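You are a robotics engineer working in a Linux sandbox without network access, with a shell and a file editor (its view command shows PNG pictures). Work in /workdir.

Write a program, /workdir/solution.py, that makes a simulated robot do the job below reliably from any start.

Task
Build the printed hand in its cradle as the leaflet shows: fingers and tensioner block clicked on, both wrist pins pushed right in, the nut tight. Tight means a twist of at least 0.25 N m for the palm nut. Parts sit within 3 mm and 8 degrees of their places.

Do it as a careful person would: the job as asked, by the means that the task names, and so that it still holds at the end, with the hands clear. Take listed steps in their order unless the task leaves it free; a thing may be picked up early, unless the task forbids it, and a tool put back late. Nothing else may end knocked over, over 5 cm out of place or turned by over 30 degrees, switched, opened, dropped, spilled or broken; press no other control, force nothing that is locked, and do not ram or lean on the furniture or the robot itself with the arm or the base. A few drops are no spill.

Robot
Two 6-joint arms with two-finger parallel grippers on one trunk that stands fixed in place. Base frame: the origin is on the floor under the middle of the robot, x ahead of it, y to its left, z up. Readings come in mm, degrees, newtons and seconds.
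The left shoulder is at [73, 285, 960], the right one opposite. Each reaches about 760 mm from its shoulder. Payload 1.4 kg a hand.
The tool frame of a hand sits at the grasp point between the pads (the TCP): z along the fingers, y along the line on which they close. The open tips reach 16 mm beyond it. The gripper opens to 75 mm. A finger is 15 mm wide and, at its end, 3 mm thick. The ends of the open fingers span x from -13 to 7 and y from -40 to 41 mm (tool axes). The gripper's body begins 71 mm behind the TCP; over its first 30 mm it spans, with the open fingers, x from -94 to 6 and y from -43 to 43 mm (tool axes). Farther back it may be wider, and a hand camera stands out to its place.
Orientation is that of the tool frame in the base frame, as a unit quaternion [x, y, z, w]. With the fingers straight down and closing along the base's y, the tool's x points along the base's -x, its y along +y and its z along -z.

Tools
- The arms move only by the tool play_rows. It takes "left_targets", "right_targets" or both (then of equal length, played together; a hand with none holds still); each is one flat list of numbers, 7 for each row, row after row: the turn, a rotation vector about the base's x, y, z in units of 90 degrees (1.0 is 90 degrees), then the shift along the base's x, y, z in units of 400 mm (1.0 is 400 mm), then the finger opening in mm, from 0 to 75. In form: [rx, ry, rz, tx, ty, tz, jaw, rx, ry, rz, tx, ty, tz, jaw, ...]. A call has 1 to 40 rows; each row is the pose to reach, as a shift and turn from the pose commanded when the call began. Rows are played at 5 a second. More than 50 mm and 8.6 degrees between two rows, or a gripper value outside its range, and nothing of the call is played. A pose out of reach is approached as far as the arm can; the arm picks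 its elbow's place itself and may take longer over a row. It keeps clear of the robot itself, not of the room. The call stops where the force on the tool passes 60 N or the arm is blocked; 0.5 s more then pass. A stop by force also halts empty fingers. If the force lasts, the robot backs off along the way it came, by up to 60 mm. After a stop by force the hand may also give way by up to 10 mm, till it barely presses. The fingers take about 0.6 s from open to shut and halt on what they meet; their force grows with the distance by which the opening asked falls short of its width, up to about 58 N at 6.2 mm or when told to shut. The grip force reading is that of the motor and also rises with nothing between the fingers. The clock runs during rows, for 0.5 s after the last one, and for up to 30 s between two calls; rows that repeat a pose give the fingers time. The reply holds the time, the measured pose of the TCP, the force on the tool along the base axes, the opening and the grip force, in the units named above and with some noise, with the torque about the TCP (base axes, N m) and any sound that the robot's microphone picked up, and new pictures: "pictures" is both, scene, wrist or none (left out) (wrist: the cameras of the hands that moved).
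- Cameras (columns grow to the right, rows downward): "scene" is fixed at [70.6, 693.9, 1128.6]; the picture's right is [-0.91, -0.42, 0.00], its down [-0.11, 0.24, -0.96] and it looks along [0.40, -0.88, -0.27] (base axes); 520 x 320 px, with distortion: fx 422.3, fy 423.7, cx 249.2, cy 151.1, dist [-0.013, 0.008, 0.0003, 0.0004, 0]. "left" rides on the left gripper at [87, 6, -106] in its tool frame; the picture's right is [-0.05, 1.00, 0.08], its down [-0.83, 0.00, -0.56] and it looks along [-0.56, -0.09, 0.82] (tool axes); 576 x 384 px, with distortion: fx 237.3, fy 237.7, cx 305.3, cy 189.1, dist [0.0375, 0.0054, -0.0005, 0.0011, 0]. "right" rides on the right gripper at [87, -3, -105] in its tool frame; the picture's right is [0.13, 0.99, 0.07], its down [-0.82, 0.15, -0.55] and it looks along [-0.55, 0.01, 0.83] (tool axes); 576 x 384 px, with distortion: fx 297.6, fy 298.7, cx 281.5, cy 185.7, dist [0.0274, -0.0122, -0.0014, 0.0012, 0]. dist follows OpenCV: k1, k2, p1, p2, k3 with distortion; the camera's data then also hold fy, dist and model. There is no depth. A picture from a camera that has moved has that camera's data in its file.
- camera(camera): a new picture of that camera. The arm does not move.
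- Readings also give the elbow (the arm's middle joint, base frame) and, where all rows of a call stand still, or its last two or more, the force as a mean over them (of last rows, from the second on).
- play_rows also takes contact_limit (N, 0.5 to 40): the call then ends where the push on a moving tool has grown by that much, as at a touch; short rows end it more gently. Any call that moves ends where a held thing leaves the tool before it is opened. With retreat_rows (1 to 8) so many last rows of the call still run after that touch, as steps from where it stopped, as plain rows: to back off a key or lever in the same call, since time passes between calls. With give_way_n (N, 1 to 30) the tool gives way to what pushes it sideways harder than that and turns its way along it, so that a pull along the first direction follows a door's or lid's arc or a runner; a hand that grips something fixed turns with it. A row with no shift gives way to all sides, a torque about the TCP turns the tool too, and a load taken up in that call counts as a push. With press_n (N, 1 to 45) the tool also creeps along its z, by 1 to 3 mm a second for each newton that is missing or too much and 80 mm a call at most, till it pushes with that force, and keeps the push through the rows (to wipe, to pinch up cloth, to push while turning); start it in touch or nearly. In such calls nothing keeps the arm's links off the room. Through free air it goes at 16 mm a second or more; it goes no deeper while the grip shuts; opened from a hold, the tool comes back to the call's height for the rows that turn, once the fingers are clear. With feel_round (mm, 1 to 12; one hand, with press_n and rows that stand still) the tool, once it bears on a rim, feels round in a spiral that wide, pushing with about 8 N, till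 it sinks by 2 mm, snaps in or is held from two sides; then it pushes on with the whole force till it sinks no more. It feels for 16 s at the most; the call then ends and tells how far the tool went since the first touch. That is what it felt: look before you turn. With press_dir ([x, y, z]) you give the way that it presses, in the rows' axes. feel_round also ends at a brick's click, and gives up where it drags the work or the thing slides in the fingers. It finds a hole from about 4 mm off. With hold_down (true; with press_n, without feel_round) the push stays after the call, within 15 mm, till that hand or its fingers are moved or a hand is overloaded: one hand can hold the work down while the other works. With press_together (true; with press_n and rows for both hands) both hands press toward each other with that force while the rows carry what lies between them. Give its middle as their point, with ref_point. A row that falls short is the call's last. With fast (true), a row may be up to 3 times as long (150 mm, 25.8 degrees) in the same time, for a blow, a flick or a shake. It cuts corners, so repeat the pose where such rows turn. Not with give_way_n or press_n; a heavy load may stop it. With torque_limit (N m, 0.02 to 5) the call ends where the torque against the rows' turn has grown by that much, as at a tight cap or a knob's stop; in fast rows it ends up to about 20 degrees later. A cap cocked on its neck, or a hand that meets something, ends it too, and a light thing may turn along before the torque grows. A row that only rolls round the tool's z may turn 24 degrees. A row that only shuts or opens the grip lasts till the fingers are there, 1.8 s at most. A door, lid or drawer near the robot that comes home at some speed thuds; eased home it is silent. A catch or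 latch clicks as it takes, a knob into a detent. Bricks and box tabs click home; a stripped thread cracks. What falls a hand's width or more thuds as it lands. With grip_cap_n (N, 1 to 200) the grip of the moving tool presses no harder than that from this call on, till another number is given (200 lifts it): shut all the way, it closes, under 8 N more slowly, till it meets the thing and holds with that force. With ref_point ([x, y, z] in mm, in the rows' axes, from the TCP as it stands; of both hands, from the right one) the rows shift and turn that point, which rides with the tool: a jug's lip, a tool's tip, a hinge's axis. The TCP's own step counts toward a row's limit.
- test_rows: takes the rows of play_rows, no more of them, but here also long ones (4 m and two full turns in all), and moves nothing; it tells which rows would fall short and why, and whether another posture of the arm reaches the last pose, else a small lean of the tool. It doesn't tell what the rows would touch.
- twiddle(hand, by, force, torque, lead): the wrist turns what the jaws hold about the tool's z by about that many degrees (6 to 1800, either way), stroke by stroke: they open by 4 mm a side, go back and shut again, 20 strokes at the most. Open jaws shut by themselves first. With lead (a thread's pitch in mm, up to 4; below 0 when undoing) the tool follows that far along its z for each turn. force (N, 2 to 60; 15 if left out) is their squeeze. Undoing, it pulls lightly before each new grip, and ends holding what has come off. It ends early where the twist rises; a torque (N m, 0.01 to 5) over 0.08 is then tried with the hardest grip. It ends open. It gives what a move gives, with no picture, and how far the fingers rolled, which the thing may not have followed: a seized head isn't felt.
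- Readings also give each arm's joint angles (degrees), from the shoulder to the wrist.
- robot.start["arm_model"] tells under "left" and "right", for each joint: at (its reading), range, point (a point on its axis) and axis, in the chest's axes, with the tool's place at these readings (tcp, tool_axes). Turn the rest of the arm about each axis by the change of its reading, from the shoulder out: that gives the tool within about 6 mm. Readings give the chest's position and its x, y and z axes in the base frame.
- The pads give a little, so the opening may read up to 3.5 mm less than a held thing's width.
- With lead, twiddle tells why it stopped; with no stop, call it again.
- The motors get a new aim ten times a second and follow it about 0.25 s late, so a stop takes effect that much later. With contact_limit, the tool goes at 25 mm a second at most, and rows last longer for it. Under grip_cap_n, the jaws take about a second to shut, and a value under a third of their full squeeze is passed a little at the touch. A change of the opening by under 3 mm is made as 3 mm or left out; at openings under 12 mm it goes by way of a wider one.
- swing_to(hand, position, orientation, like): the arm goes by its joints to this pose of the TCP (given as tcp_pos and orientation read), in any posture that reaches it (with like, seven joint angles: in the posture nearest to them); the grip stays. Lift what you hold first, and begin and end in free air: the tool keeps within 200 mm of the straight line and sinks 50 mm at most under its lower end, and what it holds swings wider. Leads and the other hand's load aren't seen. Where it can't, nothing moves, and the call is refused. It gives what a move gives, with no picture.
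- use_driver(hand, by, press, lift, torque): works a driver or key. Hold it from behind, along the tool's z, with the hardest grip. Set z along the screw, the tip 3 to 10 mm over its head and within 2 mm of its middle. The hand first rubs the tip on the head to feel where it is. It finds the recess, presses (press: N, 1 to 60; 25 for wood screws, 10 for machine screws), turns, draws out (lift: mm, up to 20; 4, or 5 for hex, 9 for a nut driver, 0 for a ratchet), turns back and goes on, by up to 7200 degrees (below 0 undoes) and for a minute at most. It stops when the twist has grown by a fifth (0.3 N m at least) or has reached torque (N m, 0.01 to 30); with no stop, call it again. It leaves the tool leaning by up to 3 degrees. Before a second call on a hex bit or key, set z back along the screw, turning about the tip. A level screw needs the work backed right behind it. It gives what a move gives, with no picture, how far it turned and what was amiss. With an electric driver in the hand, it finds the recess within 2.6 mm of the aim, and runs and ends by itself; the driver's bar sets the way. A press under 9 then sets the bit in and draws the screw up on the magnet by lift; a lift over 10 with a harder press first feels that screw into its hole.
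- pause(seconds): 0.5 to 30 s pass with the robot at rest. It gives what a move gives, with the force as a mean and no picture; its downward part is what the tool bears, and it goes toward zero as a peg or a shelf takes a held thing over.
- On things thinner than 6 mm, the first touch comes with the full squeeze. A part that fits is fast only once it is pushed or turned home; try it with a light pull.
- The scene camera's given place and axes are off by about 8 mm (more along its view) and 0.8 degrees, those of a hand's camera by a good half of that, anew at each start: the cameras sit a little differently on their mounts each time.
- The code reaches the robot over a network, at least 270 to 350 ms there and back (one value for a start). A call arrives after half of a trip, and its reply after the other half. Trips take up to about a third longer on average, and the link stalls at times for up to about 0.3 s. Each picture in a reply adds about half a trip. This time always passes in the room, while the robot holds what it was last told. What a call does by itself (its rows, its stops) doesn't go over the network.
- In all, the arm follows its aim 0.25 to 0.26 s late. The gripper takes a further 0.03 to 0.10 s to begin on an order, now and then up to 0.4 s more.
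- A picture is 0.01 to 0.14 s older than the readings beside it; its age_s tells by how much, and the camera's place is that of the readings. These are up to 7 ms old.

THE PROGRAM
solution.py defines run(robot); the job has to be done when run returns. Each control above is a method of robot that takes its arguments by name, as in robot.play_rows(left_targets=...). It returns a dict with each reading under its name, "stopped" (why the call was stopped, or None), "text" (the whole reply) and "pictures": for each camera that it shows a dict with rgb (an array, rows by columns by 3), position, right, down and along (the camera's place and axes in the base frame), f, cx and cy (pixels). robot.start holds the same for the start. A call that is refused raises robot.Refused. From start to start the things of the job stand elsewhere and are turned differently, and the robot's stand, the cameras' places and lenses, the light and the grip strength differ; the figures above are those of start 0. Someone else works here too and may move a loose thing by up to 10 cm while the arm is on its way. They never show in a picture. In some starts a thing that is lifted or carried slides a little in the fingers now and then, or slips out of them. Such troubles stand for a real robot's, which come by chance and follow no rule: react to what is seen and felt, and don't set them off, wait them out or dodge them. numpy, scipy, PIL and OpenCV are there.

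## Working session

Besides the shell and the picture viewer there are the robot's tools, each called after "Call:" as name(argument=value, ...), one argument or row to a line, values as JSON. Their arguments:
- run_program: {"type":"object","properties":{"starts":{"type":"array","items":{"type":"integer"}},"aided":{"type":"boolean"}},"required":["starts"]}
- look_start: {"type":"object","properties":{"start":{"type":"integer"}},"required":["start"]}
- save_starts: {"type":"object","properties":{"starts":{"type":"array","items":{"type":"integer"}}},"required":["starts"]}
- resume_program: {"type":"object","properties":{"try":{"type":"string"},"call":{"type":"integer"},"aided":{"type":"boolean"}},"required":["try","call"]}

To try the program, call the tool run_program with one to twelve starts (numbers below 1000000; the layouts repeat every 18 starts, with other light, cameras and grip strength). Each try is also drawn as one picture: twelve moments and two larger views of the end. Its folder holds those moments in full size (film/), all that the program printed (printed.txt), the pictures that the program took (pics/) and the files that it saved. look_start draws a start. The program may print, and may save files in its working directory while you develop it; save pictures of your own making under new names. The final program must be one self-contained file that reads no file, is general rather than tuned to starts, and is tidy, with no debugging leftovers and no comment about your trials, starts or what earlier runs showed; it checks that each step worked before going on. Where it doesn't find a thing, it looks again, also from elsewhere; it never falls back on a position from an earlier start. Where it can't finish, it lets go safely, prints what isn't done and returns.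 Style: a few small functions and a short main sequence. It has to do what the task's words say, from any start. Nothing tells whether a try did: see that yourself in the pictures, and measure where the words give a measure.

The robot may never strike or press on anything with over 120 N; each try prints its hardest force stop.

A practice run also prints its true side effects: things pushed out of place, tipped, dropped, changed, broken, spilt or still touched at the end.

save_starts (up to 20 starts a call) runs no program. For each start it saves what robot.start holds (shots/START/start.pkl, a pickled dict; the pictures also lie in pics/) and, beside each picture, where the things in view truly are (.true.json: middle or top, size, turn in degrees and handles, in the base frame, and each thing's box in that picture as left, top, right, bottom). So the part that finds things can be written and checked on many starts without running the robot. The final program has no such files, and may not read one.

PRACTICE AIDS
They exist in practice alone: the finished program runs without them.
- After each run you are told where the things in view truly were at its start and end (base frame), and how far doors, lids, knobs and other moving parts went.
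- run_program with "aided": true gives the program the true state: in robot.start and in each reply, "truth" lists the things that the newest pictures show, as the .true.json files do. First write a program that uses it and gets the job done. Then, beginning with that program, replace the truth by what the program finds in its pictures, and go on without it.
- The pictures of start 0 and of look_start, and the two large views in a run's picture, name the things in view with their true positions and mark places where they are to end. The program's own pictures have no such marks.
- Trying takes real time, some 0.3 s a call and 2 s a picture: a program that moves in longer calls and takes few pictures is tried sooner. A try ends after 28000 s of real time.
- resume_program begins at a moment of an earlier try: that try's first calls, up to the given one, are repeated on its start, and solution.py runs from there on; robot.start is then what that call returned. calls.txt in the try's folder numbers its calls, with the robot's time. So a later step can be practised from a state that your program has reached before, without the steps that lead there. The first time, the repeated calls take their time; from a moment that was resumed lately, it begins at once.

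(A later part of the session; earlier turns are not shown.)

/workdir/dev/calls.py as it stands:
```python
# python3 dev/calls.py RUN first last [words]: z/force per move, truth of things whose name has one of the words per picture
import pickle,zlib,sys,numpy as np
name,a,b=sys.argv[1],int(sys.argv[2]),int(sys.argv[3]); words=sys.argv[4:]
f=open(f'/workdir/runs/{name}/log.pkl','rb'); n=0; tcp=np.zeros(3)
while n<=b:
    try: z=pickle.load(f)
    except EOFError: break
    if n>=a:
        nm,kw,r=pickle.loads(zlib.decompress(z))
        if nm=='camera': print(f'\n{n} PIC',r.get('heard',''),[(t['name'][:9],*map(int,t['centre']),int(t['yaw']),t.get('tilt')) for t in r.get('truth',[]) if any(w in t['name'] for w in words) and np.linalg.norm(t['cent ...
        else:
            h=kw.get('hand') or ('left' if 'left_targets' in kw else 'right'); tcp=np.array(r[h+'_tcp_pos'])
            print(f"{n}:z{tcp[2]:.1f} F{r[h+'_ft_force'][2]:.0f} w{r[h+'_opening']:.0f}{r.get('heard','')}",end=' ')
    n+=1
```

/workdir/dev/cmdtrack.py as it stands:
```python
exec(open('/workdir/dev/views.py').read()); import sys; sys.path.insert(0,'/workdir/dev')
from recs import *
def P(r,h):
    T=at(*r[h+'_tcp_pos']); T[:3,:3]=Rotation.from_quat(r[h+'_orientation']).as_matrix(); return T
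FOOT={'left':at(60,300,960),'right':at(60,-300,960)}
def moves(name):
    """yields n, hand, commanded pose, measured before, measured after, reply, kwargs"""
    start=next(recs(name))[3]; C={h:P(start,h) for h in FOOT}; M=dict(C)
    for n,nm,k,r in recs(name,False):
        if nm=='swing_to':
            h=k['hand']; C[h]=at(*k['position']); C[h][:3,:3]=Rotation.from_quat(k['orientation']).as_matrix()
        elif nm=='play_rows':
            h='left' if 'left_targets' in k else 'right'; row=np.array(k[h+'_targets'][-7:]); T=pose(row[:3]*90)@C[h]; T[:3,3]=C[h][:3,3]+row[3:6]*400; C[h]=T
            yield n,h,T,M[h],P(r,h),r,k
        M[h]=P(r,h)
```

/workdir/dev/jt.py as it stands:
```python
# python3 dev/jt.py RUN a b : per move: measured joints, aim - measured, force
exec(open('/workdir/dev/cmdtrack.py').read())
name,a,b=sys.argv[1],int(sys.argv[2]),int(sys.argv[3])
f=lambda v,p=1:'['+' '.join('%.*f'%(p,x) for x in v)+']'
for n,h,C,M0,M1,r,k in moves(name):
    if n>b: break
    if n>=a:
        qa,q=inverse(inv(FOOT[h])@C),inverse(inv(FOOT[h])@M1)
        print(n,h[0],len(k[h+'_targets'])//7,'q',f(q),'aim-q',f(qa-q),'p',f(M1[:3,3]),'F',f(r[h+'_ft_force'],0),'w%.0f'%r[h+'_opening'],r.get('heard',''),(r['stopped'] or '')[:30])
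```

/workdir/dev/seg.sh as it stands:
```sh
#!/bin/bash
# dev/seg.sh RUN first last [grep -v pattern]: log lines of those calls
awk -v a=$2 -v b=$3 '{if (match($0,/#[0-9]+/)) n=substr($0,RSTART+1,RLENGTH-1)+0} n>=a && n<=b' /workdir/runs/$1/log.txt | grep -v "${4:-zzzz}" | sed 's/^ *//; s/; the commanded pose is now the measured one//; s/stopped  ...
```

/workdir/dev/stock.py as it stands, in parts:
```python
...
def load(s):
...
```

```bash
cd /workdir && grep -hE "find .*wrist pin" runs/02[1-9]*/log.txt | grep -v "NOT FOUND" | cut -c1-130 | head -40; cat dev/stock.py | head -40
```

```text
  #48 find second wrist pin 3v 0.57 [575 -556 750 26 0] | true [-2.7 0.5 -0.1] -153 90
  #1714 find first wrist pin 1v 0.46 [309 -801 740 4 0] | true [0.4 0.8 -0.3] -178 90
  #1738 find first wrist pin 1v 0.28 [330 -798 740 -179 0] | true [14.2 2.0 -0.3] -179 90
  #1762 find first wrist pin 1v 0.51 [343 -669 740 -134 0] | true [0.4 0.4 -0.3] 45 90
  #68 find second wrist pin 3v 0.44 [456 -575 757 -156 0] | true [-2.2 2.0 0.3] 21 90
  #1632 find first wrist pin 1v 0.41 [461 -409 761 1 0] | true [-0.2 1.1 0.9] -90 90
  #1707 find second wrist pin 1v 0.48 [452 -237 761 140 0] | true [-0.1 0.9 0.9] 48 90
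  #1761 find first wrist pin 1v 0.43 [434 -449 756 -177 0] | true [0.2 0.8 -0.1] -1 90
  #1258 find first wrist pin 1v 0.40 [419 128 749 -101 0] | true [0.6 0.9 5.0] -15 90
  #1335 find second wrist pin 1v 0.47 [443 307 754 92 0] | true [0.4 -1.1 -0.1] 89 90
  #1296 find second wrist pin 1v 0.51 [362 -520 744 -36 0] | true [1.5 1.3 -0.7] 146 90
  #431 find first wrist pin 1v 0.49 [352 -263 746 39 0] | true [0.6 -0.4 0.2] -52 90
  #431 find second wrist pin 1v 0.42 [318 -417 746 73 0] | true [0.8 0.7 0.2] -99 90
  #358 find second wrist pin 1v 0.45 [504 -179 765 -55 90] | true [-1.0 0.3 0.2] -100 180
  #387 find second wrist pin 3v 0.50 [427 -82 760 -103 90] | true [-0.8 0.6 0.1] -91 180
  #296 find first wrist pin 1v 0.53 [485 -448 756 -26 0] | true [-1.1 1.5 -0.0] 154 90
  #296 find second wrist pin 1v 0.45 [415 -265 761 -169 0] | true [-1.3 0.4 1.0] -77 90
  #323 find first wrist pin 3v 0.52 [411 -614 758 96 90] | true [-0.1 2.8 0.5] -58 180
  #648 find second wrist pin 1v 0.48 [442 -238 761 98 0] | true [-1.3 0.6 0.9] 9 90
  #310 find first wrist pin 1v 0.43 [466 367 745 80 0] | true [0.2 -1.2 -0.6] -102 90
  #451 find first wrist pin 8v 0.36 [548 -45 745 111 0] 
  #544 find second wrist pin 8v 0.35 [222 -292 745 174 0] 
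  #549 find first wrist pin 1v 0.28 [545 -145 745 -87 0] 
  #1213 find first wrist pin 8v 0.30 [549 -45 745 110 0] 
  #1386 find second wrist pin 8v 0.31 [222 -292 745 178 0] 
  #1423 find second wrist pin 8v 0.38 [548 -43 745 113 0] 
  #1456 find second wrist pin 8v 0.29 [222 -291 745 178 0] 
  #1484 find second wrist pin 8v 0.36 [222 -292 744 176 0] 
  #1528 find second wrist pin 8v 0.33 [222 -293 744 176 0] 
  #1532 find second wrist pin 1v 0.28 [182 -236 744 21 0] 
  #1559 find second wrist pin 8v 0.28 [222 -291 744 179 0] 
  #1586 find second wrist pin 8v 0.36 [549 -44 744 111 0] 
  #1619 find second wrist pin 8v 0.33 [548 -45 744 112 0] 
  #1664 find second wrist pin 3v 0.37 [471 501 744 21 0] | true [-7.5 -14.0 1.5] 94 103
  #1666 find second wrist pin 1v 0.31 [467 493 744 -79 0] | true [-1.2 -2.6 1.5] 94 103
  #1790 find first wrist pin 8v 0.29 [222 -291 744 178 0] 
  #440 find first wrist pin 1v 0.55 [477 -235 753 -48 0] | true [0.3 -0.6 -2.0] -138 90
  #161 find first wrist pin 3v 0.47 [240 -198 750 -53 0] | true [-0.4 -0.0 -0.0] 128 90
  #561 find first wrist pin 1v 0.54 [390 -466 751 -72 0] | true [1.2 1.1 -0.7] -161 90
  #561 find second wrist pin 1v 0.44 [376 -241 756 143 0] | true [0.0 0.3 0.3] -33 90
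# offline: rebuild a Builder from data/stock{S}.p (no pictures)
import sys,pickle,json
exec(compile(open('solution.py').read(),'solution.py','exec'))
def load(s):
    global LOG
    L=pickle.load(open(f'runs/007_start{s}/log.pkl','rb'))
    class LOG: start=L[0]; n=0; truth=None
    b=Builder(LOG); w=b.world; D=pickle.load(open(f'data/stock{s}.p','rb'))
    w.estimate.x[:]=D['x'][:len(w.estimate.x)]
    w.things.append(Thing('leaflet','white',[(prism([(0,0),(155,277),(155,0)],-218,218,1)/w.scale,'own')],6))
    for t,T in zip(w.things,D['poses']):
        if T is not None: w.put(t,T,w.table,ON_TABLE)
    return b,w
def why(b,p,only=True):
  w=b.world
  for T in (b.cradle.pose()@w.rescaled(p.places[0]),p.pose()):
    for g in grasps(w,b.arms,p,T):
      if g.mounts or not only:
        P=tool_pose(g,T)
        if g.arm.strain(P)<1e9: print(g.arm.side,round(g.cost,1),g.arm.joints(P).round(),g.arm.strain(P).round(1),round(clearance(w,g.arm,P,g.width+4,p,T),1),round(clearance(w,g.arm,P,g.width+12,p,T),1),twist(g.hold)[3:],g.hold[:3,0].round(2))
    print()
def built(b,n):
    w=b.world
    for p in b.parts[:n]: w.put(p,b.cradle.pose()@w.rescaled(p.places[0]),b.cradle.frame,IN_PLACE)
def blockers(b,p,n=6,gap=8,slacks=None):
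    w=b.world; T=p.pose(); out=[]
    slacks=slacks or [(r,0,y) for r in (-24,-12,0,12,24) for y in (-20,0,20)]
    for g in grasps(w,b.arms,p,T,slacks):
        P=tool_pose(g,T); st=g.arm.strain(P)
        if st<1e9: out.append((clearance(w,g.arm,P,g.width+gap,p,T),st,g,P))
    out.sort(key=lambda o:-o[0]); things=w.things
    for c,st,g,P in out[:n]:
        w.things=[]; who=[('table/trunk',round(clearance(w,g.arm,P,g.width+gap,p,T),1))]
        for t in things:
            w.things=[t]; r=clearance(w,g.arm,P,g.width+gap,p,T)
            if r<min(1,who[0][1]-.06): who.append((t.name,round(r,1)))
        w.things=things
        print('  ',g.arm.side,'w%.0f'%g.width,g.slack,'z',P[:3,2].round(2),'x',P[:3,0].round(2),'st %.0f'%st,g.arm.joints(P).round(),[(a,float(x)) for a,x in who])
```

```bash
cd /workdir && W=170 dev/seg.sh 030_start39 540 700 | head -60; sed -n '/def hides/,/^$/p' src/10_geometry.py src/20_shapes.py
```

```text
#541 RESULT purple tip e=0.63 c=0.60 lat 1.2 ray -4.5 rot 2.2 [0.1 0.0 -0.7 0.3 1.0 0.0] | true [0.5 0.7 0.4] -94 0
#541 FAST purple tip True real=1053
#541 t=101 PLAN tendon bar at [183 -350 734 -85 0] right cost 9 w 0 lean -5  relay [176 -389 734 -85 0]
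#543 confirm True e=0.55 c=0.48 lat 0.1 ray -0.3 rot 1.5 | true [0.2 0.8 -0.8] 5 0
#546 confirm False e=0.02 c=0.00 lat 6.8 ray 0.7 rot 0.9 | true [0.2 0.7 -0.8] 5 0
#546 find tendon bar 1v 0.19 NOT FOUND 
#552 find tendon bar 3v 0.46 [183 -350 734 95 0] | true [-0.2 1.3 -0.8] 5 0
#552 t=113 PLAN tendon bar at [183 -350 734 95 0] right cost 8 w 0 lean -17  relay [176 -390 734 95 0]
#554 confirm True e=0.49 c=0.17 lat 1.5 ray 0.9 rot 1.2 | true [0.5 0.2 -0.8] 5 0
#557 confirm False e=0.01 c=0.00 lat 5.3 ray -0.5 rot 0.5 | true [0.5 0.2 -0.8] 5 0
#566 t=114 PLAN tendon bar at [185 -398 734 95 0] right cost 17 w 12 lean -6  relay [350 -500 734 30 0]
#568 confirm False e=0.19 c=0.00 lat 9.8 ray 2.5 rot 1.9 | true [-0.9 48.9 -0.8] 5 0
#568 find tendon bar 1v 0.19 NOT FOUND 
#574 find tendon bar 3v 0.42 [184 -350 733 -84 0] | true [-0.3 0.7 -0.8] 5 0
#574 t=124 PLAN tendon bar at [184 -350 733 -84 0] right cost 9 w 0 lean -5  relay [177 -389 733 -84 0]
#577 confirm True e=0.58 c=0.50 lat 1.0 ray -1.7 rot 1.5 | true [0.2 0.1 -0.8] 5 0
#580 confirm False e=0.02 c=0.00 lat 8.3 ray 1.3 rot 0.8 | true [0.2 -0.0 -0.7] 5 0
#580 find tendon bar 1v 0.19 NOT FOUND 
#586 find tendon bar 3v 0.45 [185 -350 733 -84 0] | true [-0.6 0.9 -0.7] 5 0
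#586 t=130 PLAN tendon bar at [185 -350 733 -84 0] right cost 95 w 12 lean 36 (24, 0, -40) relay [350 -500 733 135 0]
#588 confirm False unseen | true [-0.5 0.9 -0.7] 5 0
#593 play_rows F=[9.5, -9.7, 18.8] w=35.2 right hand out of reach, approached as far as the arm can: row 4 (row 4: the arm would meet the robot's body; short by 4.0 mm an
tendon bar: the hand was held up
#598 confirm True e=0.73 c=0.56 lat 1.2 ray -2.8 rot 1.5 | true [0.4 0.1 -0.7] 5 0
#598 find tendon bar 1v 0.46 [184 -349 733 -85 0] | true [0.3 0.1 -0.7] 5 0
#598 t=141 PLAN tendon bar at [184 -349 733 -85 0] right cost 9 w 0 lean -5  relay [177 -388 733 -85 0]
#601 confirm True e=0.50 c=0.42 lat 0.3 ray -1.7 rot 1.5 | true [0.1 0.1 -0.7] 5 0
#605 confirm False e=0.02 c=0.00 lat 9.1 ray 2.8 rot 0.9 | true [0.1 0.0 -0.7] 5 0
#605 find tendon bar 1v 0.19 NOT FOUND 
#611 find tendon bar 3v 0.45 [185 -350 733 -84 0] | true [-0.6 0.9 -0.7] 5 0
#611 t=147 PLAN tendon bar at [185 -350 733 -84 0] right cost 110 w 12 lean 36 (24, 0, -40) relay [350 -500 733 -15 0]
#613 confirm False unseen | true [-0.6 0.9 -0.7] 5 0
#617 play_rows F=[10.7, -7.9, 18.2] w=35.0 right hand out of reach, approached as far as the arm can: row 4 (row 4: the arm would meet the robot's body; short by 5.0 mm a
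tendon bar: the hand was held up
#622 confirm True e=0.71 c=0.58 lat 1.3 ray -2.8 rot 2.1 | true [0.5 0.1 -0.7] 5 0
#622 find tendon bar 1v 0.45 [184 -349 733 -85 0] | true [0.4 0.1 -0.7] 5 0
#622 t=158 PLAN tendon bar at [184 -349 733 -85 0] right cost 9 w 0 lean -5  relay [177 -388 733 -85 0]
#625 confirm True e=0.53 c=0.47 lat 0.5 ray -1.0 rot 1.3 | true [0.0 -0.1 -0.7] 5 0
#629 confirm False e=0.02 c=0.00 lat 6.4 ray 0.6 rot 1.1 | true [0.0 -0.1 -0.7] 5 0
#629 find tendon bar 1v 0.19 NOT FOUND 
#635 find tendon bar 3v 0.43 [184 -350 733 -84 0] | true [-0.1 1.0 -0.7] 5 0
#635 t=171 PLAN tendon bar at [184 -350 733 -84 0] right cost 9 w 0 lean -5  relay [177 -389 733 -84 0]
#638 confirm True e=0.65 c=0.51 lat 1.2 ray -0.3 rot 1.2 | true [0.2 0.0 -0.6] 5 0
#641 confirm False e=0.02 c=0.00 lat 4.1 ray 0.1 rot 0.5 | true [0.2 0.0 -0.6] 5 0
#649 t=172 PLAN tendon bar at [177 -386 733 -84 1] right cost 19 w 12 lean -12  relay [350 -500 733 -45 0]
#651 confirm False e=0.34 c=0.28 lat 1.5 ray 0.9 rot 1.9 | true [0.8 2.0 -0.6] 5 0
#651 find tendon bar 1v 0.19 NOT FOUND 
#657 find tendon bar 3v 0.46 [178 -385 733 -85 0] | true [-0.2 1.3 -0.6] 5 0
#657 t=175 PLAN tendon bar at [178 -385 733 -85 0] right cost 36 w 12 lean -12 (-12, 0, -20) relay [350 -500 733 -150 0]
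#660 confirm True e=0.65 c=0.63 lat 1.1 ray -2.0 rot 1.6 | true [0.5 0.8 -0.6] 5 0
#663 confirm False e=0.02 c=0.00 lat 3.7 ray 1.1 rot 0.7 | true [0.5 0.8 -0.6] 5 0
#676 hold w=11.4 e=0.04 c=0.19 lat 3.9 ray -0.9 rot 1.2 [-0.0 -0.4 0.0 -2.1 -0.0 2.9] | true [0.0 0.6 1.7] 24 15
#679 hold w=11.4 e=0.64 c=0.57 lat 1.0 ray -0.4 rot 2.3 [0.3 1.5 -0.2 -3.1 0.1 2.3] | true [-0.6 1.6 1.9] -59 3
#683 t=178 PLAN tendon bar at [350 -500 733 -150 0] right cost 3 w 43 lean 18  
#686 confirm True e=0.72 c=0.46 lat 2.0 ray 1.2 rot 1.7 | true [-0.2 1.3 -0.6] -59 0
#689 confirm True e=0.75 c=0.40 lat 0.3 ray 1.6 rot 0.5 | true [-0.6 1.1 -0.6] -59 0
#694 hold w=41.8 e=0.86 c=0.45 lat 0.7 ray 3.1 rot 2.3 [0.1 1.9 -0.1 -1.2 -0.4 0.1] | true [-0.5 1.4 -0.7] -59 0
#696 hold w=41.8 e=0.85 c=0.31 lat 0.7 ray 2.0 rot 1.7 [-0.1 0.6 -0.1 -1.0 0.0 0.2] | true [-0.3 -0.1 -1.0] -94 2
#700 hold w=41.8 e=0.75 c=0.15 lat 0.3 ray -3.9 rot 0.7 [-0.2 0.8 -0.1 -0.8 -0.0 0.0] | true [0.1 0.1 -0.8] -94 1
    def hides(self, eye, points, margin=-0.08):
        """Which points lie behind the shape, seen from eye."""
        return self._crossings(eye, points, margin)[1] < 1
```

```bash
cd /workdir && W=190 dev/seg.sh 030_start48 715 830 | head -40; grep -h "PLAN" runs/030_start*/log.txt | awk '{for(i=1;i<=NF;i++) if($i=="cost" && $(i+1)>45) print}' | cut -c1-170
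```

```text
#718 RESULT tendon bar e=0.72 c=0.19 lat 2.8 ray -1.0 rot 0.5 [0.0 -0.1 0.1 -0.8 -0.2 0.1] | true [0.9 -1.3 -0.2] -85 0
#718 FAST tendon bar True real=1183
#718 t=129 PLAN cover at [664 141 746 122 1] left cost 20 w 65 lean 48  relay [364 60 745 180 0]
#724 confirm True e=0.83 c=0.76 lat 0.5 ray 2.3 rot 1.3 | true [2.3 0.5 -1.3] 32 0
#727 confirm True e=0.64 c=0.57 lat 0.7 ray 2.8 rot 0.5 | true [1.4 2.6 -1.0] 32 0
cover: the grip missed
#736 confirm False unseen | true [9.4 23.6 -1.0] 49 0
#736 find cover 1v 0.38 NOT FOUND 
#742 find cover 3v 0.71 [676 164 745 139 1] | true [1.4 0.6 -0.8] 49 0
#742 t=134 PLAN cover at [676 164 745 139 1] left cost 17 w 65 lean 42  relay [364 60 745 180 0]
#745 confirm True e=0.84 c=0.77 lat 1.9 ray 2.0 rot 0.5 | true [2.3 1.9 -0.7] 49 0
#748 confirm True e=0.58 c=0.42 lat 1.2 ray 3.0 rot 0.3 | true [1.6 3.7 -0.5] 49 0
cover: the grip missed
#760 confirm False unseen | true [3.6 30.7 -0.5] 70 0
#760 find cover 1v 0.38 NOT FOUND 
#766 find cover 3v 0.66 [681 195 745 160 0] | true [1.7 1.4 -0.8] 70 0
#766 t=139 PLAN cover at [681 195 745 160 0] left cost 14 w 65 lean 42  relay [364 60 745 180 0]
#769 confirm True e=0.82 c=0.76 lat 0.6 ray 1.0 rot 0.5 | true [1.7 1.8 -0.7] 70 0
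#772 confirm True e=0.62 c=0.43 lat 1.1 ray 0.4 rot 0.3 | true [2.5 2.4 -0.7] 70 0
cover: the grip missed
#779 confirm False e=0.07 c=0.26 lat 6.3 ray 2.0 rot 0.6 | true [-11.5 32.4 -0.7] 95 0
#779 find cover 1v 0.38 NOT FOUND 
#786 find cover 3v 0.67 [668 232 745 -175 0] | true [0.7 0.6 -0.8] 95 0
#786 t=144 PLAN cover at [668 232 745 -175 0] left cost 11 w 65 lean 36  relay [364 60 745 180 0]
#788 confirm True e=0.72 c=0.73 lat 1.9 ray 0.5 rot 0.8 | true [1.4 -1.1 -0.7] 95 0
#791 confirm True e=0.61 c=0.53 lat 0.8 ray 1.2 rot 0.3 | true [0.4 -0.5 -0.7] 95 0
#796 hold w=66.8 e=0.56 c=0.60 lat 1.8 ray 0.7 rot 0.6 [0.5 -0.3 0.1 -0.8 -0.2 -0.2] | true [-1.0 2.0 -2.3] 95 0
#798 hold w=66.8 e=0.67 c=0.60 lat 0.1 ray 0.5 rot 1.2 [-0.5 -0.5 -0.4 -0.9 -0.1 -0.1] | true [1.3 0.7 -0.4] 90 1
#802 t=149 PLAN cover at [364 60 745 180 0] right cost 8 w 50 lean 6  
#808 confirm True e=0.89 c=0.75 lat 1.3 ray 0.5 rot 1.1 | true [1.3 0.0 -0.9] 89 0
#811 confirm True e=0.87 c=0.45 lat 0.9 ray 1.5 rot 0.5 | true [0.4 -0.2 -0.9] 89 0
#816 hold w=49.6 e=0.79 c=0.33 lat 0.2 ray 2.2 rot 0.4 [0.2 0.2 -0.3 -0.3 0.0 -0.4] | true [-0.1 -1.2 -0.5] 89 0
#819 hold w=49.6 e=0.76 c=0.28 lat 0.2 ray 0.7 rot 0.9 [0.5 0.7 0.3 -0.4 -0.0 -0.2] | true [2.1 -1.1 -2.0] -84 4
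#822 hold w=49.6 e=0.83 c=0.30 lat 0.0 ray 0.7 rot 0.1 [0.5 0.7 0.4 -0.5 -0.0 -0.1] | true [2.6 -0.4 -1.7] -84 0
#570 t=92 PLAN yellow link at [538 -274 765 2 0] right cost 63 w 16 lean 12  relay [394 -464 744 -45 0]
#586 t=95 PLAN yellow link at [394 -464 744 -45 0] right cost 62 w 16 lean 12  
#717 t=121 PLAN yellow tip at [486 -290 761 3 1] right cost 60 w 14 lean 12  relay [494 -405 743 -105 0]
#735 t=124 PLAN yellow tip at [494 -405 743 -105 0] right cost 62 w 14 lean 12  
#1181 t=225 PLAN orange tip at [486 -261 760 10 0] right cost 60 w 14 lean 12  relay [538 -392 743 45 0]
#1199 t=234 PLAN orange tip at [538 -392 743 45 0] right cost 62 w 14 lean 12  
#462 t=111 PLAN purple tip at [184 -328 754 7 90] right cost 62 w 16 lean -12 (24, 0, 20) relay [341 -191 754 15 90]
#474 t=117 PLAN purple tip at [185 -328 754 6 90] right cost 64 w 16 lean -12 (24, 0, 20) relay [341 -191 754 15 90]
#586 t=130 PLAN tendon bar at [185 -350 733 -84 0] right cost 95 w 12 lean 36 (24, 0, -40) relay [350 -500 733 135 0]
#611 t=147 PLAN tendon bar at [185 -350 733 -84 0] right cost 110 w 12 lean 36 (24, 0, -40) relay [350 -500 733 -15 0]
#552 t=91 PLAN green tip at [500 70 745 -45 0] left cost 63 w 16 lean 18  
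#673 t=104 PLAN green tip at [500 70 745 -45 0] left cost 138 w 16 lean 18  
#779 t=120 PLAN green tip at [500 70 745 -45 0] left cost 243 w 16 lean 18  
#395 t=80 PLAN green link at [512 -346 766 -7 1] right cost 60 w 17 lean 12  relay [440 -483 744 -120 0]
#413 t=83 PLAN green link at [440 -483 744 -120 0] right cost 62 w 17 lean 11  
#660 t=116 PLAN green tip at [477 360 737 0 0] left cost 69 w 15 lean 29  
#813 t=133 PLAN green tip at [677 44 737 143 0] left cost 46 w 15 lean 48 (-24, 0, -20) relay [473 347 737 105 0]
#831 t=138 PLAN green tip at [473 347 737 105 0] left cost 147 w 15 lean 31  
#942 t=160 PLAN green tip at [463 -69 737 -60 0] left cost 252 w 15 lean 31  
#1403 t=323 PLAN yellow tip at [474 360 737 -1 0] left cost 75 w 15 lean 30  
#1494 t=364 PLAN yellow tip at [676 116 745 161 90] left cost 55 w 17 lean 42 (-24, 0, -20) relay [568 324 745 165 90]
#1505 t=378 PLAN yellow tip at [677 116 745 161 90] left cost 55 w 17 lean 42 (-24, 0, -20) relay [568 324 745 165 90]
#1509 t=387 PLAN yellow tip at [688 97 745 172 90] left cost 65 w 17 lean 42 (12, 0, 40) relay [548 336 745 -165 90]
#1518 t=395 PLAN yellow tip at [677 115 745 160 90] left cost 55 w 17 lean 42 (-24, 0, -20) relay [568 324 745 165 90]
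#1981 t=760 PLAN tendon bar at [470 381 737 1 0] left cost 62 w 46 lean 12  
#2068 t=935 PLAN tendon bar at [470 381 737 -1 0] left cost 65 w 46 lean 31  
#2172 t=1138 PLAN tendon bar at [472 380 737 179 0] left cost 65 w 46 lean 30  
```

```bash
cd /workdir && cat src/20_shapes.py | sed -n 1,116p
```

```text
# ---------------------------------------------------------------- the kit
# All parts of a kit grow or shrink together; these are the measures at scale 1. The hand's frame lies between
# the cradle's pegs, with x towards the fingers and y towards the thumb.

FINGERS = {  # knuckle, length of the link, of the tip, and of the cradle's rest
    'green': (at(67.7, -39.1, 0, -12), 38.0, 35.5, 69.5),
    'yellow': (at(75.0, -13.1, 0, -4), 46.4, 42.3, 84.0),
    'orange': (at(77.1, 13.1, 0, 3), 48.7, 45.8, 89.3),
    'red': (at(71.8, 39.1, 0, 10), 44.1, 42.3, 81.8),
    'purple': (at(22.1, 60.2, 0, 46), 35.7, 33.8, 64.3)}


def finger_section(x, width=8.2, height=18.1):
    k = width / 8.2
    return prism(mirrored([(width, 0), (width, height - 2.4 * k), (4.4 * k, height - 0.4 * k), (0, height)], 0), x, x, 0)


def finger_body(x0, x1):
    return [(np.vstack([finger_section(x0), finger_section(x1)]), 'own')]


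def lobe(root, end, height, cut):
    """Outline of a lug with two cut corners."""
    neck = end - cut * np.sign(end - root)
    return [(root, 0), (neck, 0), (end, cut), (end, height - cut), (neck, height), (root, height)]


def fork(x):
    cheeks = [(prism(lobe(x - 8.8, x + 7.3, 13.7, 3.9), 4.1 * side, 8.2 * side, 1), 'own') for side in (1, -1)]
    return cheeks + [(prism(circle(x, 7.7, 1.8, 12), -4.1, 4.1, 1), 'steel')]


def hook():
    return [(prism([(-7.3, 10), (-7.3, 12.6), (-3.3, 16.6), (9, 16.6), (9, 10)], -3.7, 3.7, 1), 'own'),
            (box(-7.3, -2.7, -3.7, 3.7, 2.3, 10), 'own'), (box(2.7, 9, -3.7, 3.7, 2.3, 10), 'own')]


def dot(x, y, radius, top):
    return prism(circle(x, y, radius), top - 1, top + 0.1), 'dot'


def slab(x, y, height):
    return prism(mirrored(mirrored([(x, y - 2.2), (x - 2.2, y)], 0), 1), 0, height), 'own'


def arch(width, shoulder, top):
    """Outline of half an ellipse on two upright walls."""
    return np.vstack([(width, 0), circle(0, 0, 1)[:9] * (width, top - shoulder) + (0, shoulder), (-width, 0)])


def link_solids(length):
    return hook() + finger_body(9, length - 8.8) + fork(length)


def tip_solids(length):
    seam = finger_section(length - 14.6, 8, 17.2)
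    cap = np.vstack([seam, finger_section(length - 3.5, 6.8, 14.3), finger_section(length, 4.5, 7.9)])
    return hook() + [(np.vstack([finger_section(9), seam]), 'own'), (cap, 'black')]


def palm_solids():
    solids = [(prism(mirrored([(-12.7, 32.3), (-8.3, 33.54)], 1), 0, 20.7), 'own'),
              (box(41.4, 54.1, -47.6, 47.6, 0, 20.7), 'own'),
              (prism(mirrored([(-8.3, 28), (41.4, 41.8)], 1), 0, 4.1), 'own'),
              (prism(circle(2.2, 0, 7.4), 4.1, 20.7), 'own'),
              (prism(circle(2.2, 0, 3), 20.7, 37.3), 'steel'), (prism(circle(27.7, 0, 3.1), 4.1, 27), 'steel')]
    for side in (1, -1):
        solids += [(prism(np.array([(-8.3, 28), (-8.3, 33.54), (41.4, 47.6), (41.4, 41.8)]) * (1, side), 0, 20.7), 'own'),
                   (prism(lobe(-16.8, -32.6, 23.7, 4.1) + [(-12.7, 0), (-12.7, 20.7)], 26.3 * side, 32.3 * side, 1), 'own'),
                   dot(0, 22.2 * side, 4.6, 4.1)]
    for colour, (knuckle, *_) in FINGERS.items():
        stub = fork(0) + finger_body(-30 if colour == 'purple' else -24, -8.8) + [dot(-12.3, 0, 3.8, 18.1)]
        solids += [(moved(knuckle, corners), paint) for corners, paint in stub]
    return solids


def cover_solids():
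    return [(prism(mirrored([(-11.7, 31.9), (37.3, 45.5), (41.5, 41.3)], 1), 0, 8.4), 'own'),
            dot(2.2, 0, 3.2, 8.4), dot(27.7, 0, 3.2, 8.4)]


def cuff_solids():
    outer, inner = arch(40.2, 14.6, 42.4), arch(35.4, 14.6, 37.9)
    solids = [(prism([*outer[i:i + 2], *inner[i:i + 2]], -47.1, 42.7, 0), 'own') for i in range(len(outer) - 1)]
    for side in (1, -1):
        solids += [(prism(lobe(42.7, 62.9, 23.6, 3.9), 34 * side, 40.2 * side, 1), 'own'),
                   (prism(circle(54.4, 14.4, 4.3), 33.9 * side, 40.3 * side, 1), 'dot')]
    return solids + [(box(-19.9, 19.9, -13.6, 13.6, 40.6, 43.1), 'own'), (box(-12.7, 12.7, -7.3, 7.3, 43.1, 52.8), 'own')]


def block_solids():
    return [slab(19.7, 13.8, 17), (box(-13, 13, -7.6, 7.6, -0.1, 1), 'slot'), *(dot(x, 0, 2.8, 17.5) for x in (-11.6, 0, 11.6))]


def cradle_solids():
    return ([(box(-145.5, 135.3, -95.2, 132.5, -19.8, -13.9), 'own'), (box(-104.3, -92.3, 52.2, 124.7, -15, -13.8), 'dot'),
             (box(-132, -1.7, -46.8, 46.8, -13.9, 0), 'rest'), (box(-132, -128, -46.8, 46.8, 0, 4.9), 'rest'),
             (prism(mirrored([(-1.7, 46.8), (66, 55.6)], 1), -13.9, 0), 'rest'),
             (prism(arch(34, 15.5, 37), -113.3, -49.8, 0), 'rest')]
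            + [(moved(knuckle, box(-28, rest, -9.9, 9.9, -13.9, 0)), 'rest') for knuckle, _, _, rest in FINGERS.values()]
            + [(prism(circle(0, 22.2 * side, 2.7), 0, 8.5), 'steel') for side in (1, -1)])


def jaw_solids(side, opening):
    """The two fingers of a gripper, in its tool frame."""
    sign = 1 if side == 'left' else -1
    tip = [(14.2, -6.4, 0, 2.7), (-12.4, -30.2, 1, 7.45)]
    solids = [box(-45, 5.7, sign * (opening / 2 - 35.1), sign * (opening / 2 + 3), -69.1, -64.3)]
    for way, root in ((sign, [(-49.5, -61.9, 3, 23), (-69.1, -94, 3, 23)]),
                      (-sign, [(-54.5, -65.7, 3, 25.1), (-62.5, -80, 3, 25.1)])):
        rings = [box(back, 5.7, way * (opening / 2 + inner), way * (opening / 2 + outer), z, z)
                 for z, back, inner, outer in tip + root]
        solids += [np.vstack(pair) for pair in zip(rings, rings[1:])]
    return [(corners, 'own') for corners in solids]
```

```bash
cd /workdir && python3 dev/pics.py 030_start48 724 727 788 791 >/dev/null 2>&1; python3 dev/calls.py 030_start48 727 733 opening 2>&1 | cut -c1-200 | head -12
```

```text
727 PIC  []
728:z791.4 F1 w75 729:z790.9 F1 w75 730:z773.6 F0 w75 731:z773.5 F1 w75 732:z779.1 F2 w0 733:z778.0 F2 w8 
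```

View /workdir/v/a.png

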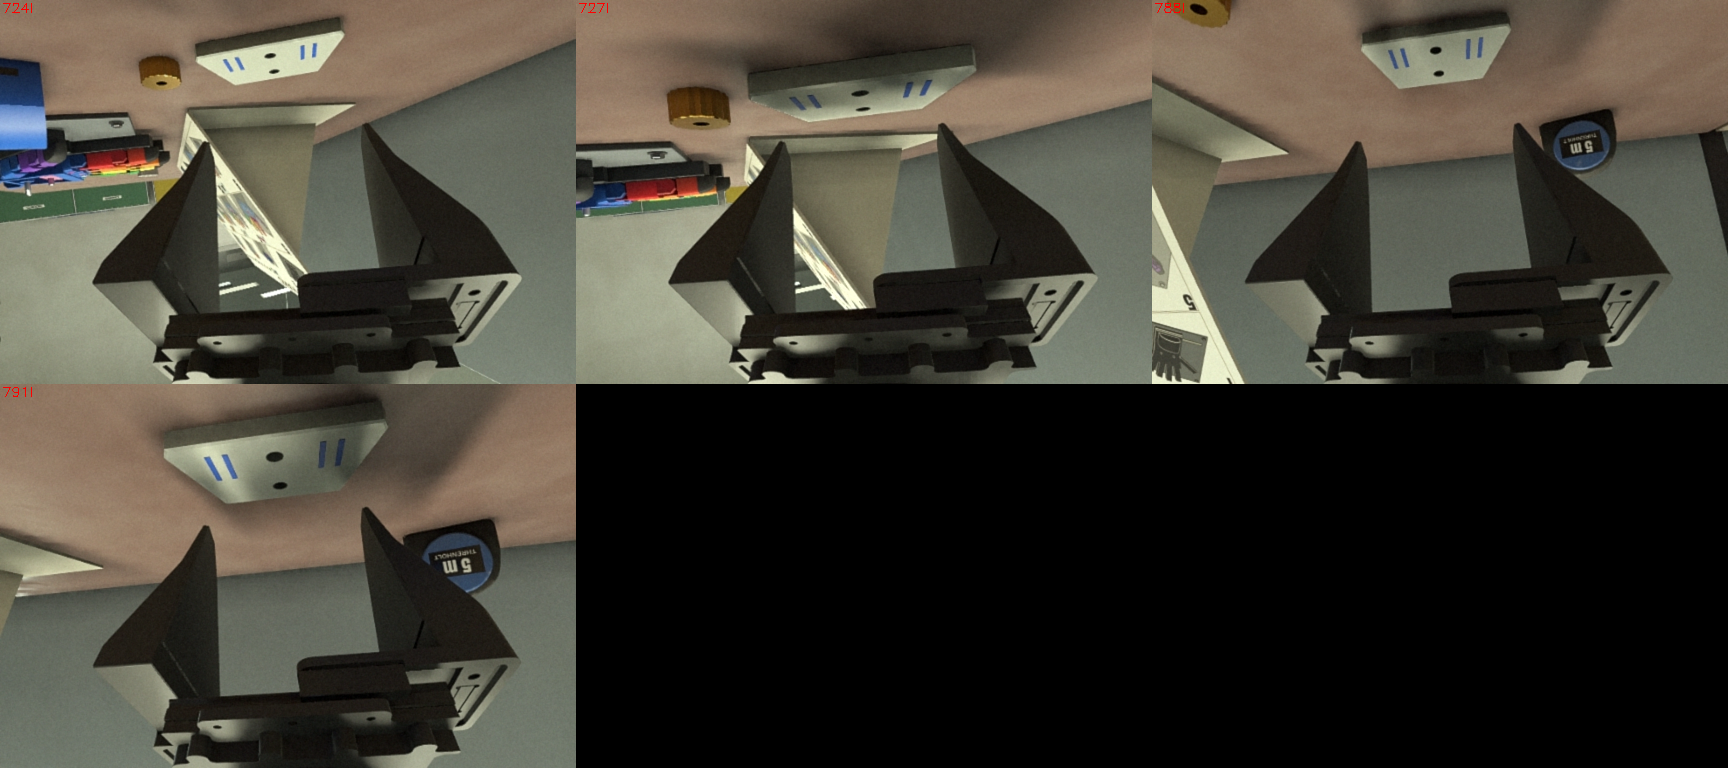

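```bash
cd /workdir && python3 dev/jt.py 030_start48 727 733 | cut -c1-200; python3 dev/jt.py 030_start48 750 757 | cut -c1-200; python3 dev/jt.py 030_start48 773 777 | cut -c1-200;  python3 dev/jt.py 030_start48 792 795 | cut -c1-200
```

```text
728 l 1 q [-8.1 66.4 42.4 30.7 36.3 39.7] aim-q [-0.2 1.4 -1.5 0.5 0.4 -0.3] p [663.9 137.1 791.4] F [-5 -0 1] w75  
729 l 1 q [-8.1 66.5 42.4 30.5 36.4 39.7] aim-q [-0.1 1.4 -1.8 0.8 0.4 -0.3] p [664.3 137.3 790.9] F [-5 0 1] w75  
730 l 2 q [-8.2 68.9 41.5 29.7 36.2 39.7] aim-q [-0.1 1.0 -0.8 -0.7 0.6 -0.3] p [664.2 136.9 773.6] F [-5 1 0] w75  
731 l 1 q [-8.1 69.0 41.6 28.9 36.6 39.4] aim-q [-0.1 0.9 -0.3 -0.2 0.4 0.0] p [665.3 136.6 773.5] F [-1 1 1] w75  
732 l 3 q [-8.1 68.9 41.2 28.1 37.5 39.4] aim-q [-0.0 0.9 0.1 0.6 -0.5 0.0] p [668.9 133.6 779.1] F [-1 0 2] w0  
733 l 3 q [-8.1 68.8 41.5 28.1 37.4 39.3] aim-q [-0.0 1.0 -0.2 0.6 -0.5 0.1] p [667.5 133.9 778.0] F [-2 1 2] w8  
750 l 1 q [-8.9 66.5 40.3 31.8 21.6 26.2] aim-q [0.0 -1.2 0.1 -0.1 0.2 -0.0] p [675.8 160.0 789.5] F [-0 -0 -1] w75  
751 l 1 q [-9.0 66.4 39.9 31.8 21.5 26.1] aim-q [0.0 -1.1 -0.3 -0.3 0.4 0.1] p [677.5 158.9 792.9] F [-0 0 -2] w75  
752 l 2 q [-9.0 68.2 40.1 29.7 21.8 26.3] aim-q [0.0 0.7 0.8 -0.8 0.2 0.1] p [678.2 158.1 776.9] F [-1 0 2] w75  
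753 l 1 q [-8.9 68.2 40.0 29.3 21.7 26.3] aim-q [-0.0 -0.2 1.0 -0.5 -0.1 0.0] p [680.2 158.5 778.3] F [0 0 -0] w75  
754 l 1 q [-8.8 68.2 40.8 29.0 21.8 26.3] aim-q [-0.2 -0.2 0.4 -0.0 -0.2 -0.1] p [678.0 159.9 775.0] F [8 -1 1] w75  
755 l 1 q [-9.0 68.2 40.6 29.2 21.8 26.3] aim-q [-0.2 -0.1 -0.2 0.1 -0.4 -0.1] p [677.5 158.2 775.0] F [-3 -0 0] w75  
756 l 3 q [-9.0 68.2 39.7 29.2 21.9 26.3] aim-q [-0.2 -0.1 0.6 0.1 -0.5 -0.2] p [681.6 157.3 780.8] F [-2 0 1] w0  
757 l 3 q [-9.0 68.1 40.1 28.9 21.8 26.2] aim-q [-0.1 0.1 0.3 0.5 -0.3 -0.0] p [681.7 157.4 780.7] F [-1 1 1] w8  
773 l 2 q [-8.4 63.4 50.9 19.3 8.6 10.3] aim-q [-0.3 1.0 -0.1 -0.0 -0.3 -0.5] p [680.3 191.4 777.6] F [-0 0 1] w75  
774 l 1 q [-8.4 63.6 50.9 19.4 8.7 10.0] aim-q [-0.2 0.8 -0.1 0.2 -0.3 -0.3] p [679.1 191.3 775.0] F [-1 1 1] w75  
775 l 3 q [-8.4 63.9 50.7 18.6 8.5 9.8] aim-q [-0.2 0.6 0.1 1.0 -0.1 -0.1] p [682.1 190.9 775.9] F [1 0 -0] w0  
776 l 3 q [-8.4 63.9 50.6 18.8 8.5 9.9] aim-q [-0.2 0.6 0.2 0.7 -0.1 -0.1] p [681.8 191.3 775.8] F [0 -0 2] w8  
777 l 6 q [-8.3 57.8 48.0 27.6 8.5 9.7] aim-q [-0.0 -1.0 -0.6 0.5 -0.1 0.1] p [681.1 192.1 835.9] F [6 -1 -4] w8  
792 l 2 q [-7.8 64.3 46.0 29.9 -7.0 -9.1] aim-q [0.0 0.4 0.5 -0.9 -0.2 0.3] p [670.4 229.5 774.3] F [-6 1 1] w75  
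793 l 1 q [-7.7 64.0 46.7 29.6 -6.8 -9.1] aim-q [-0.0 -1.2 0.9 -0.7 -0.1 0.2] p [669.0 230.3 773.8] F [5 -2 -2] w75  
794 l 3 q [-7.9 64.1 46.6 29.6 -7.0 -9.0] aim-q [0.1 -1.3 1.0 -0.7 0.1 0.2] p [668.9 229.2 773.3] F [5 0 0] w67  
795 l 5 q [-7.9 59.4 44.2 37.1 -6.9 -9.0] aim-q [0.1 -1.0 -0.7 0.2 -0.2 0.2] p [666.5 228.9 821.8] F [-1 1 -2] w67  
```

```bash
cd /workdir && ls /tmp/D_*; python3 -c "
import numpy as np,glob
np.set_printoptions(suppress=True,precision=2,linewidth=200)
for f in glob.glob('/tmp/D_*'):
    D=np.load(f); e=np.linalg.norm(D[:,14:17],axis=1); print(f,len(D),(e>2).sum(), (D[:,10]>D[:,9]+.1).sum(),(D[:,10]<D[:,9]-.05).sum())
    for d in D[(e>2.5)][:30]: print('%4d %d q2=%3.0f e %.2f %.2f'%(d[0],d[1],d[4],d[9],d[10]),d[11:14].round(1),d[14:17].round(1))
"; sed -n '/^def shifted/,/^$/p;/^def around/,/^$/p' src/10_geometry.py
```

```text
/tmp/D_030_start47.npy
/tmp/D_030_start48.npy
/tmp/D_030_start47.npy 28 1 0 0
 351 1 q2= 20 e 0.66 0.70 [ 9.   4.8 -5.3] [ 3.7  0.3 -0.5]
/tmp/D_030_start48.npy 71 27 19 0
 132 0 q2= 35 e 0.48 0.70 [ 8.2  0.7 -5.8] [ 5.2  1.  -3.8]
 136 0 q2= 42 e 0.42 0.66 [ 4.9  1.1 -4.8] [ 4.9  1.1 -4.2]
 142 0 q2= 42 e 0.42 0.62 [ 5.3 -0.3 -3.8] [ 4.4  0.1 -3.3]
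 144 0 q2= 41 e 0.43 0.64 [ 5.   0.9 -5.3] [ 3.7  1.  -2.6]
 146 0 q2= 42 e 0.42 0.66 [ 5.2 -0.5 -4.7] [ 3.8 -0.1 -2. ]
 153 0 q2= 44 e 0.44 0.64 [ 4.8  0.3 -3.2] [ 3.3  0.6 -2.2]
 155 0 q2= 43 e 0.55 0.67 [ 4.1  0.5 -3.8] [ 2.5  0.1 -1.4]
 158 0 q2= 43 e 0.61 0.66 [ 4.  -0.9 -3.5] [ 2.3 -0.4 -1.4]
 170 0 q2= 44 e 0.60 0.64 [ 3.8  1.1 -3. ] [ 1.8  0.7 -1.8]
 296 0 q2= 43 e 0.70 0.72 [ 4.6 -0.4 -0.8] [ 2.3 -0.   1.8]
 322 0 q2= 97 e 0.80 0.80 [-0.   2.3 -1. ] [-0.6  2.8 -1.2]
 452 0 q2= 44 e 0.66 0.67 [ 4.2  0.3 -1.3] [ 4.1 -0.9 -0.4]
 475 0 q2= 40 e 0.68 0.69 [ 5.3 -0.6 -2.8] [ 4.3 -0.6 -0.9]
 523 0 q2= 30 e 0.53 0.67 [ 6.6  1.8 -5.3] [ 5.1  0.2 -2.3]
 555 0 q2= 14 e 0.28 0.62 [10.7  2.  -8.4] [ 4.8  0.3 -2.1]
 561 0 q2= 28 e 0.36 0.49 [ 2.4  3.1 -3.6] [ 1.8  3.1 -0.4]
 569 0 q2= 27 e 0.29 0.57 [ 7.5  1.6 -3.8] [ 2.8  0.2 -0.4]
 571 0 q2= 24 e 0.32 0.53 [ 5.5  1.1 -5.4] [ 2.5  1.  -0.8]
 575 0 q2= 31 e 0.34 0.61 [ 5.2 -0.1 -4.7] [ 3.6  0.4 -1.7]
 591 0 q2= 24 e 0.34 0.57 [ 4.5  1.7 -5.1] [ 3.3  0.8 -0.3]
 608 0 q2= 25 e 0.46 0.67 [ 6.5  2.6 -4.5] [ 3.5  0.2 -1.1]
 624 0 q2= 36 e 0.35 0.66 [ 4.   2.6 -1.9] [ 2.4  1.4 -1.3]
 633 0 q2= 83 e 0.74 0.73 [-2.8  1.1  2.5] [-2.   0.3  1.6]
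 636 0 q2= 83 e 0.67 0.72 [-5.5  1.3  3.4] [-5.1  0.2  2.8]
 641 0 q2= 82 e 0.75 0.78 [-3.9  0.4  2.8] [-3.5 -0.8  2.1]
def shifted(T, *steps):
    """The pose T moved to each point of a grid."""
    shifts = np.array(list(itertools.product(*steps)))
    poses = np.tile(T, (len(shifts), 1, 1))
    poses[:, :len(steps), 3] += shifts
    return poses

def around(reach, step):
    return np.arange(-round(reach / step), round(reach / step) + 1) * step
```

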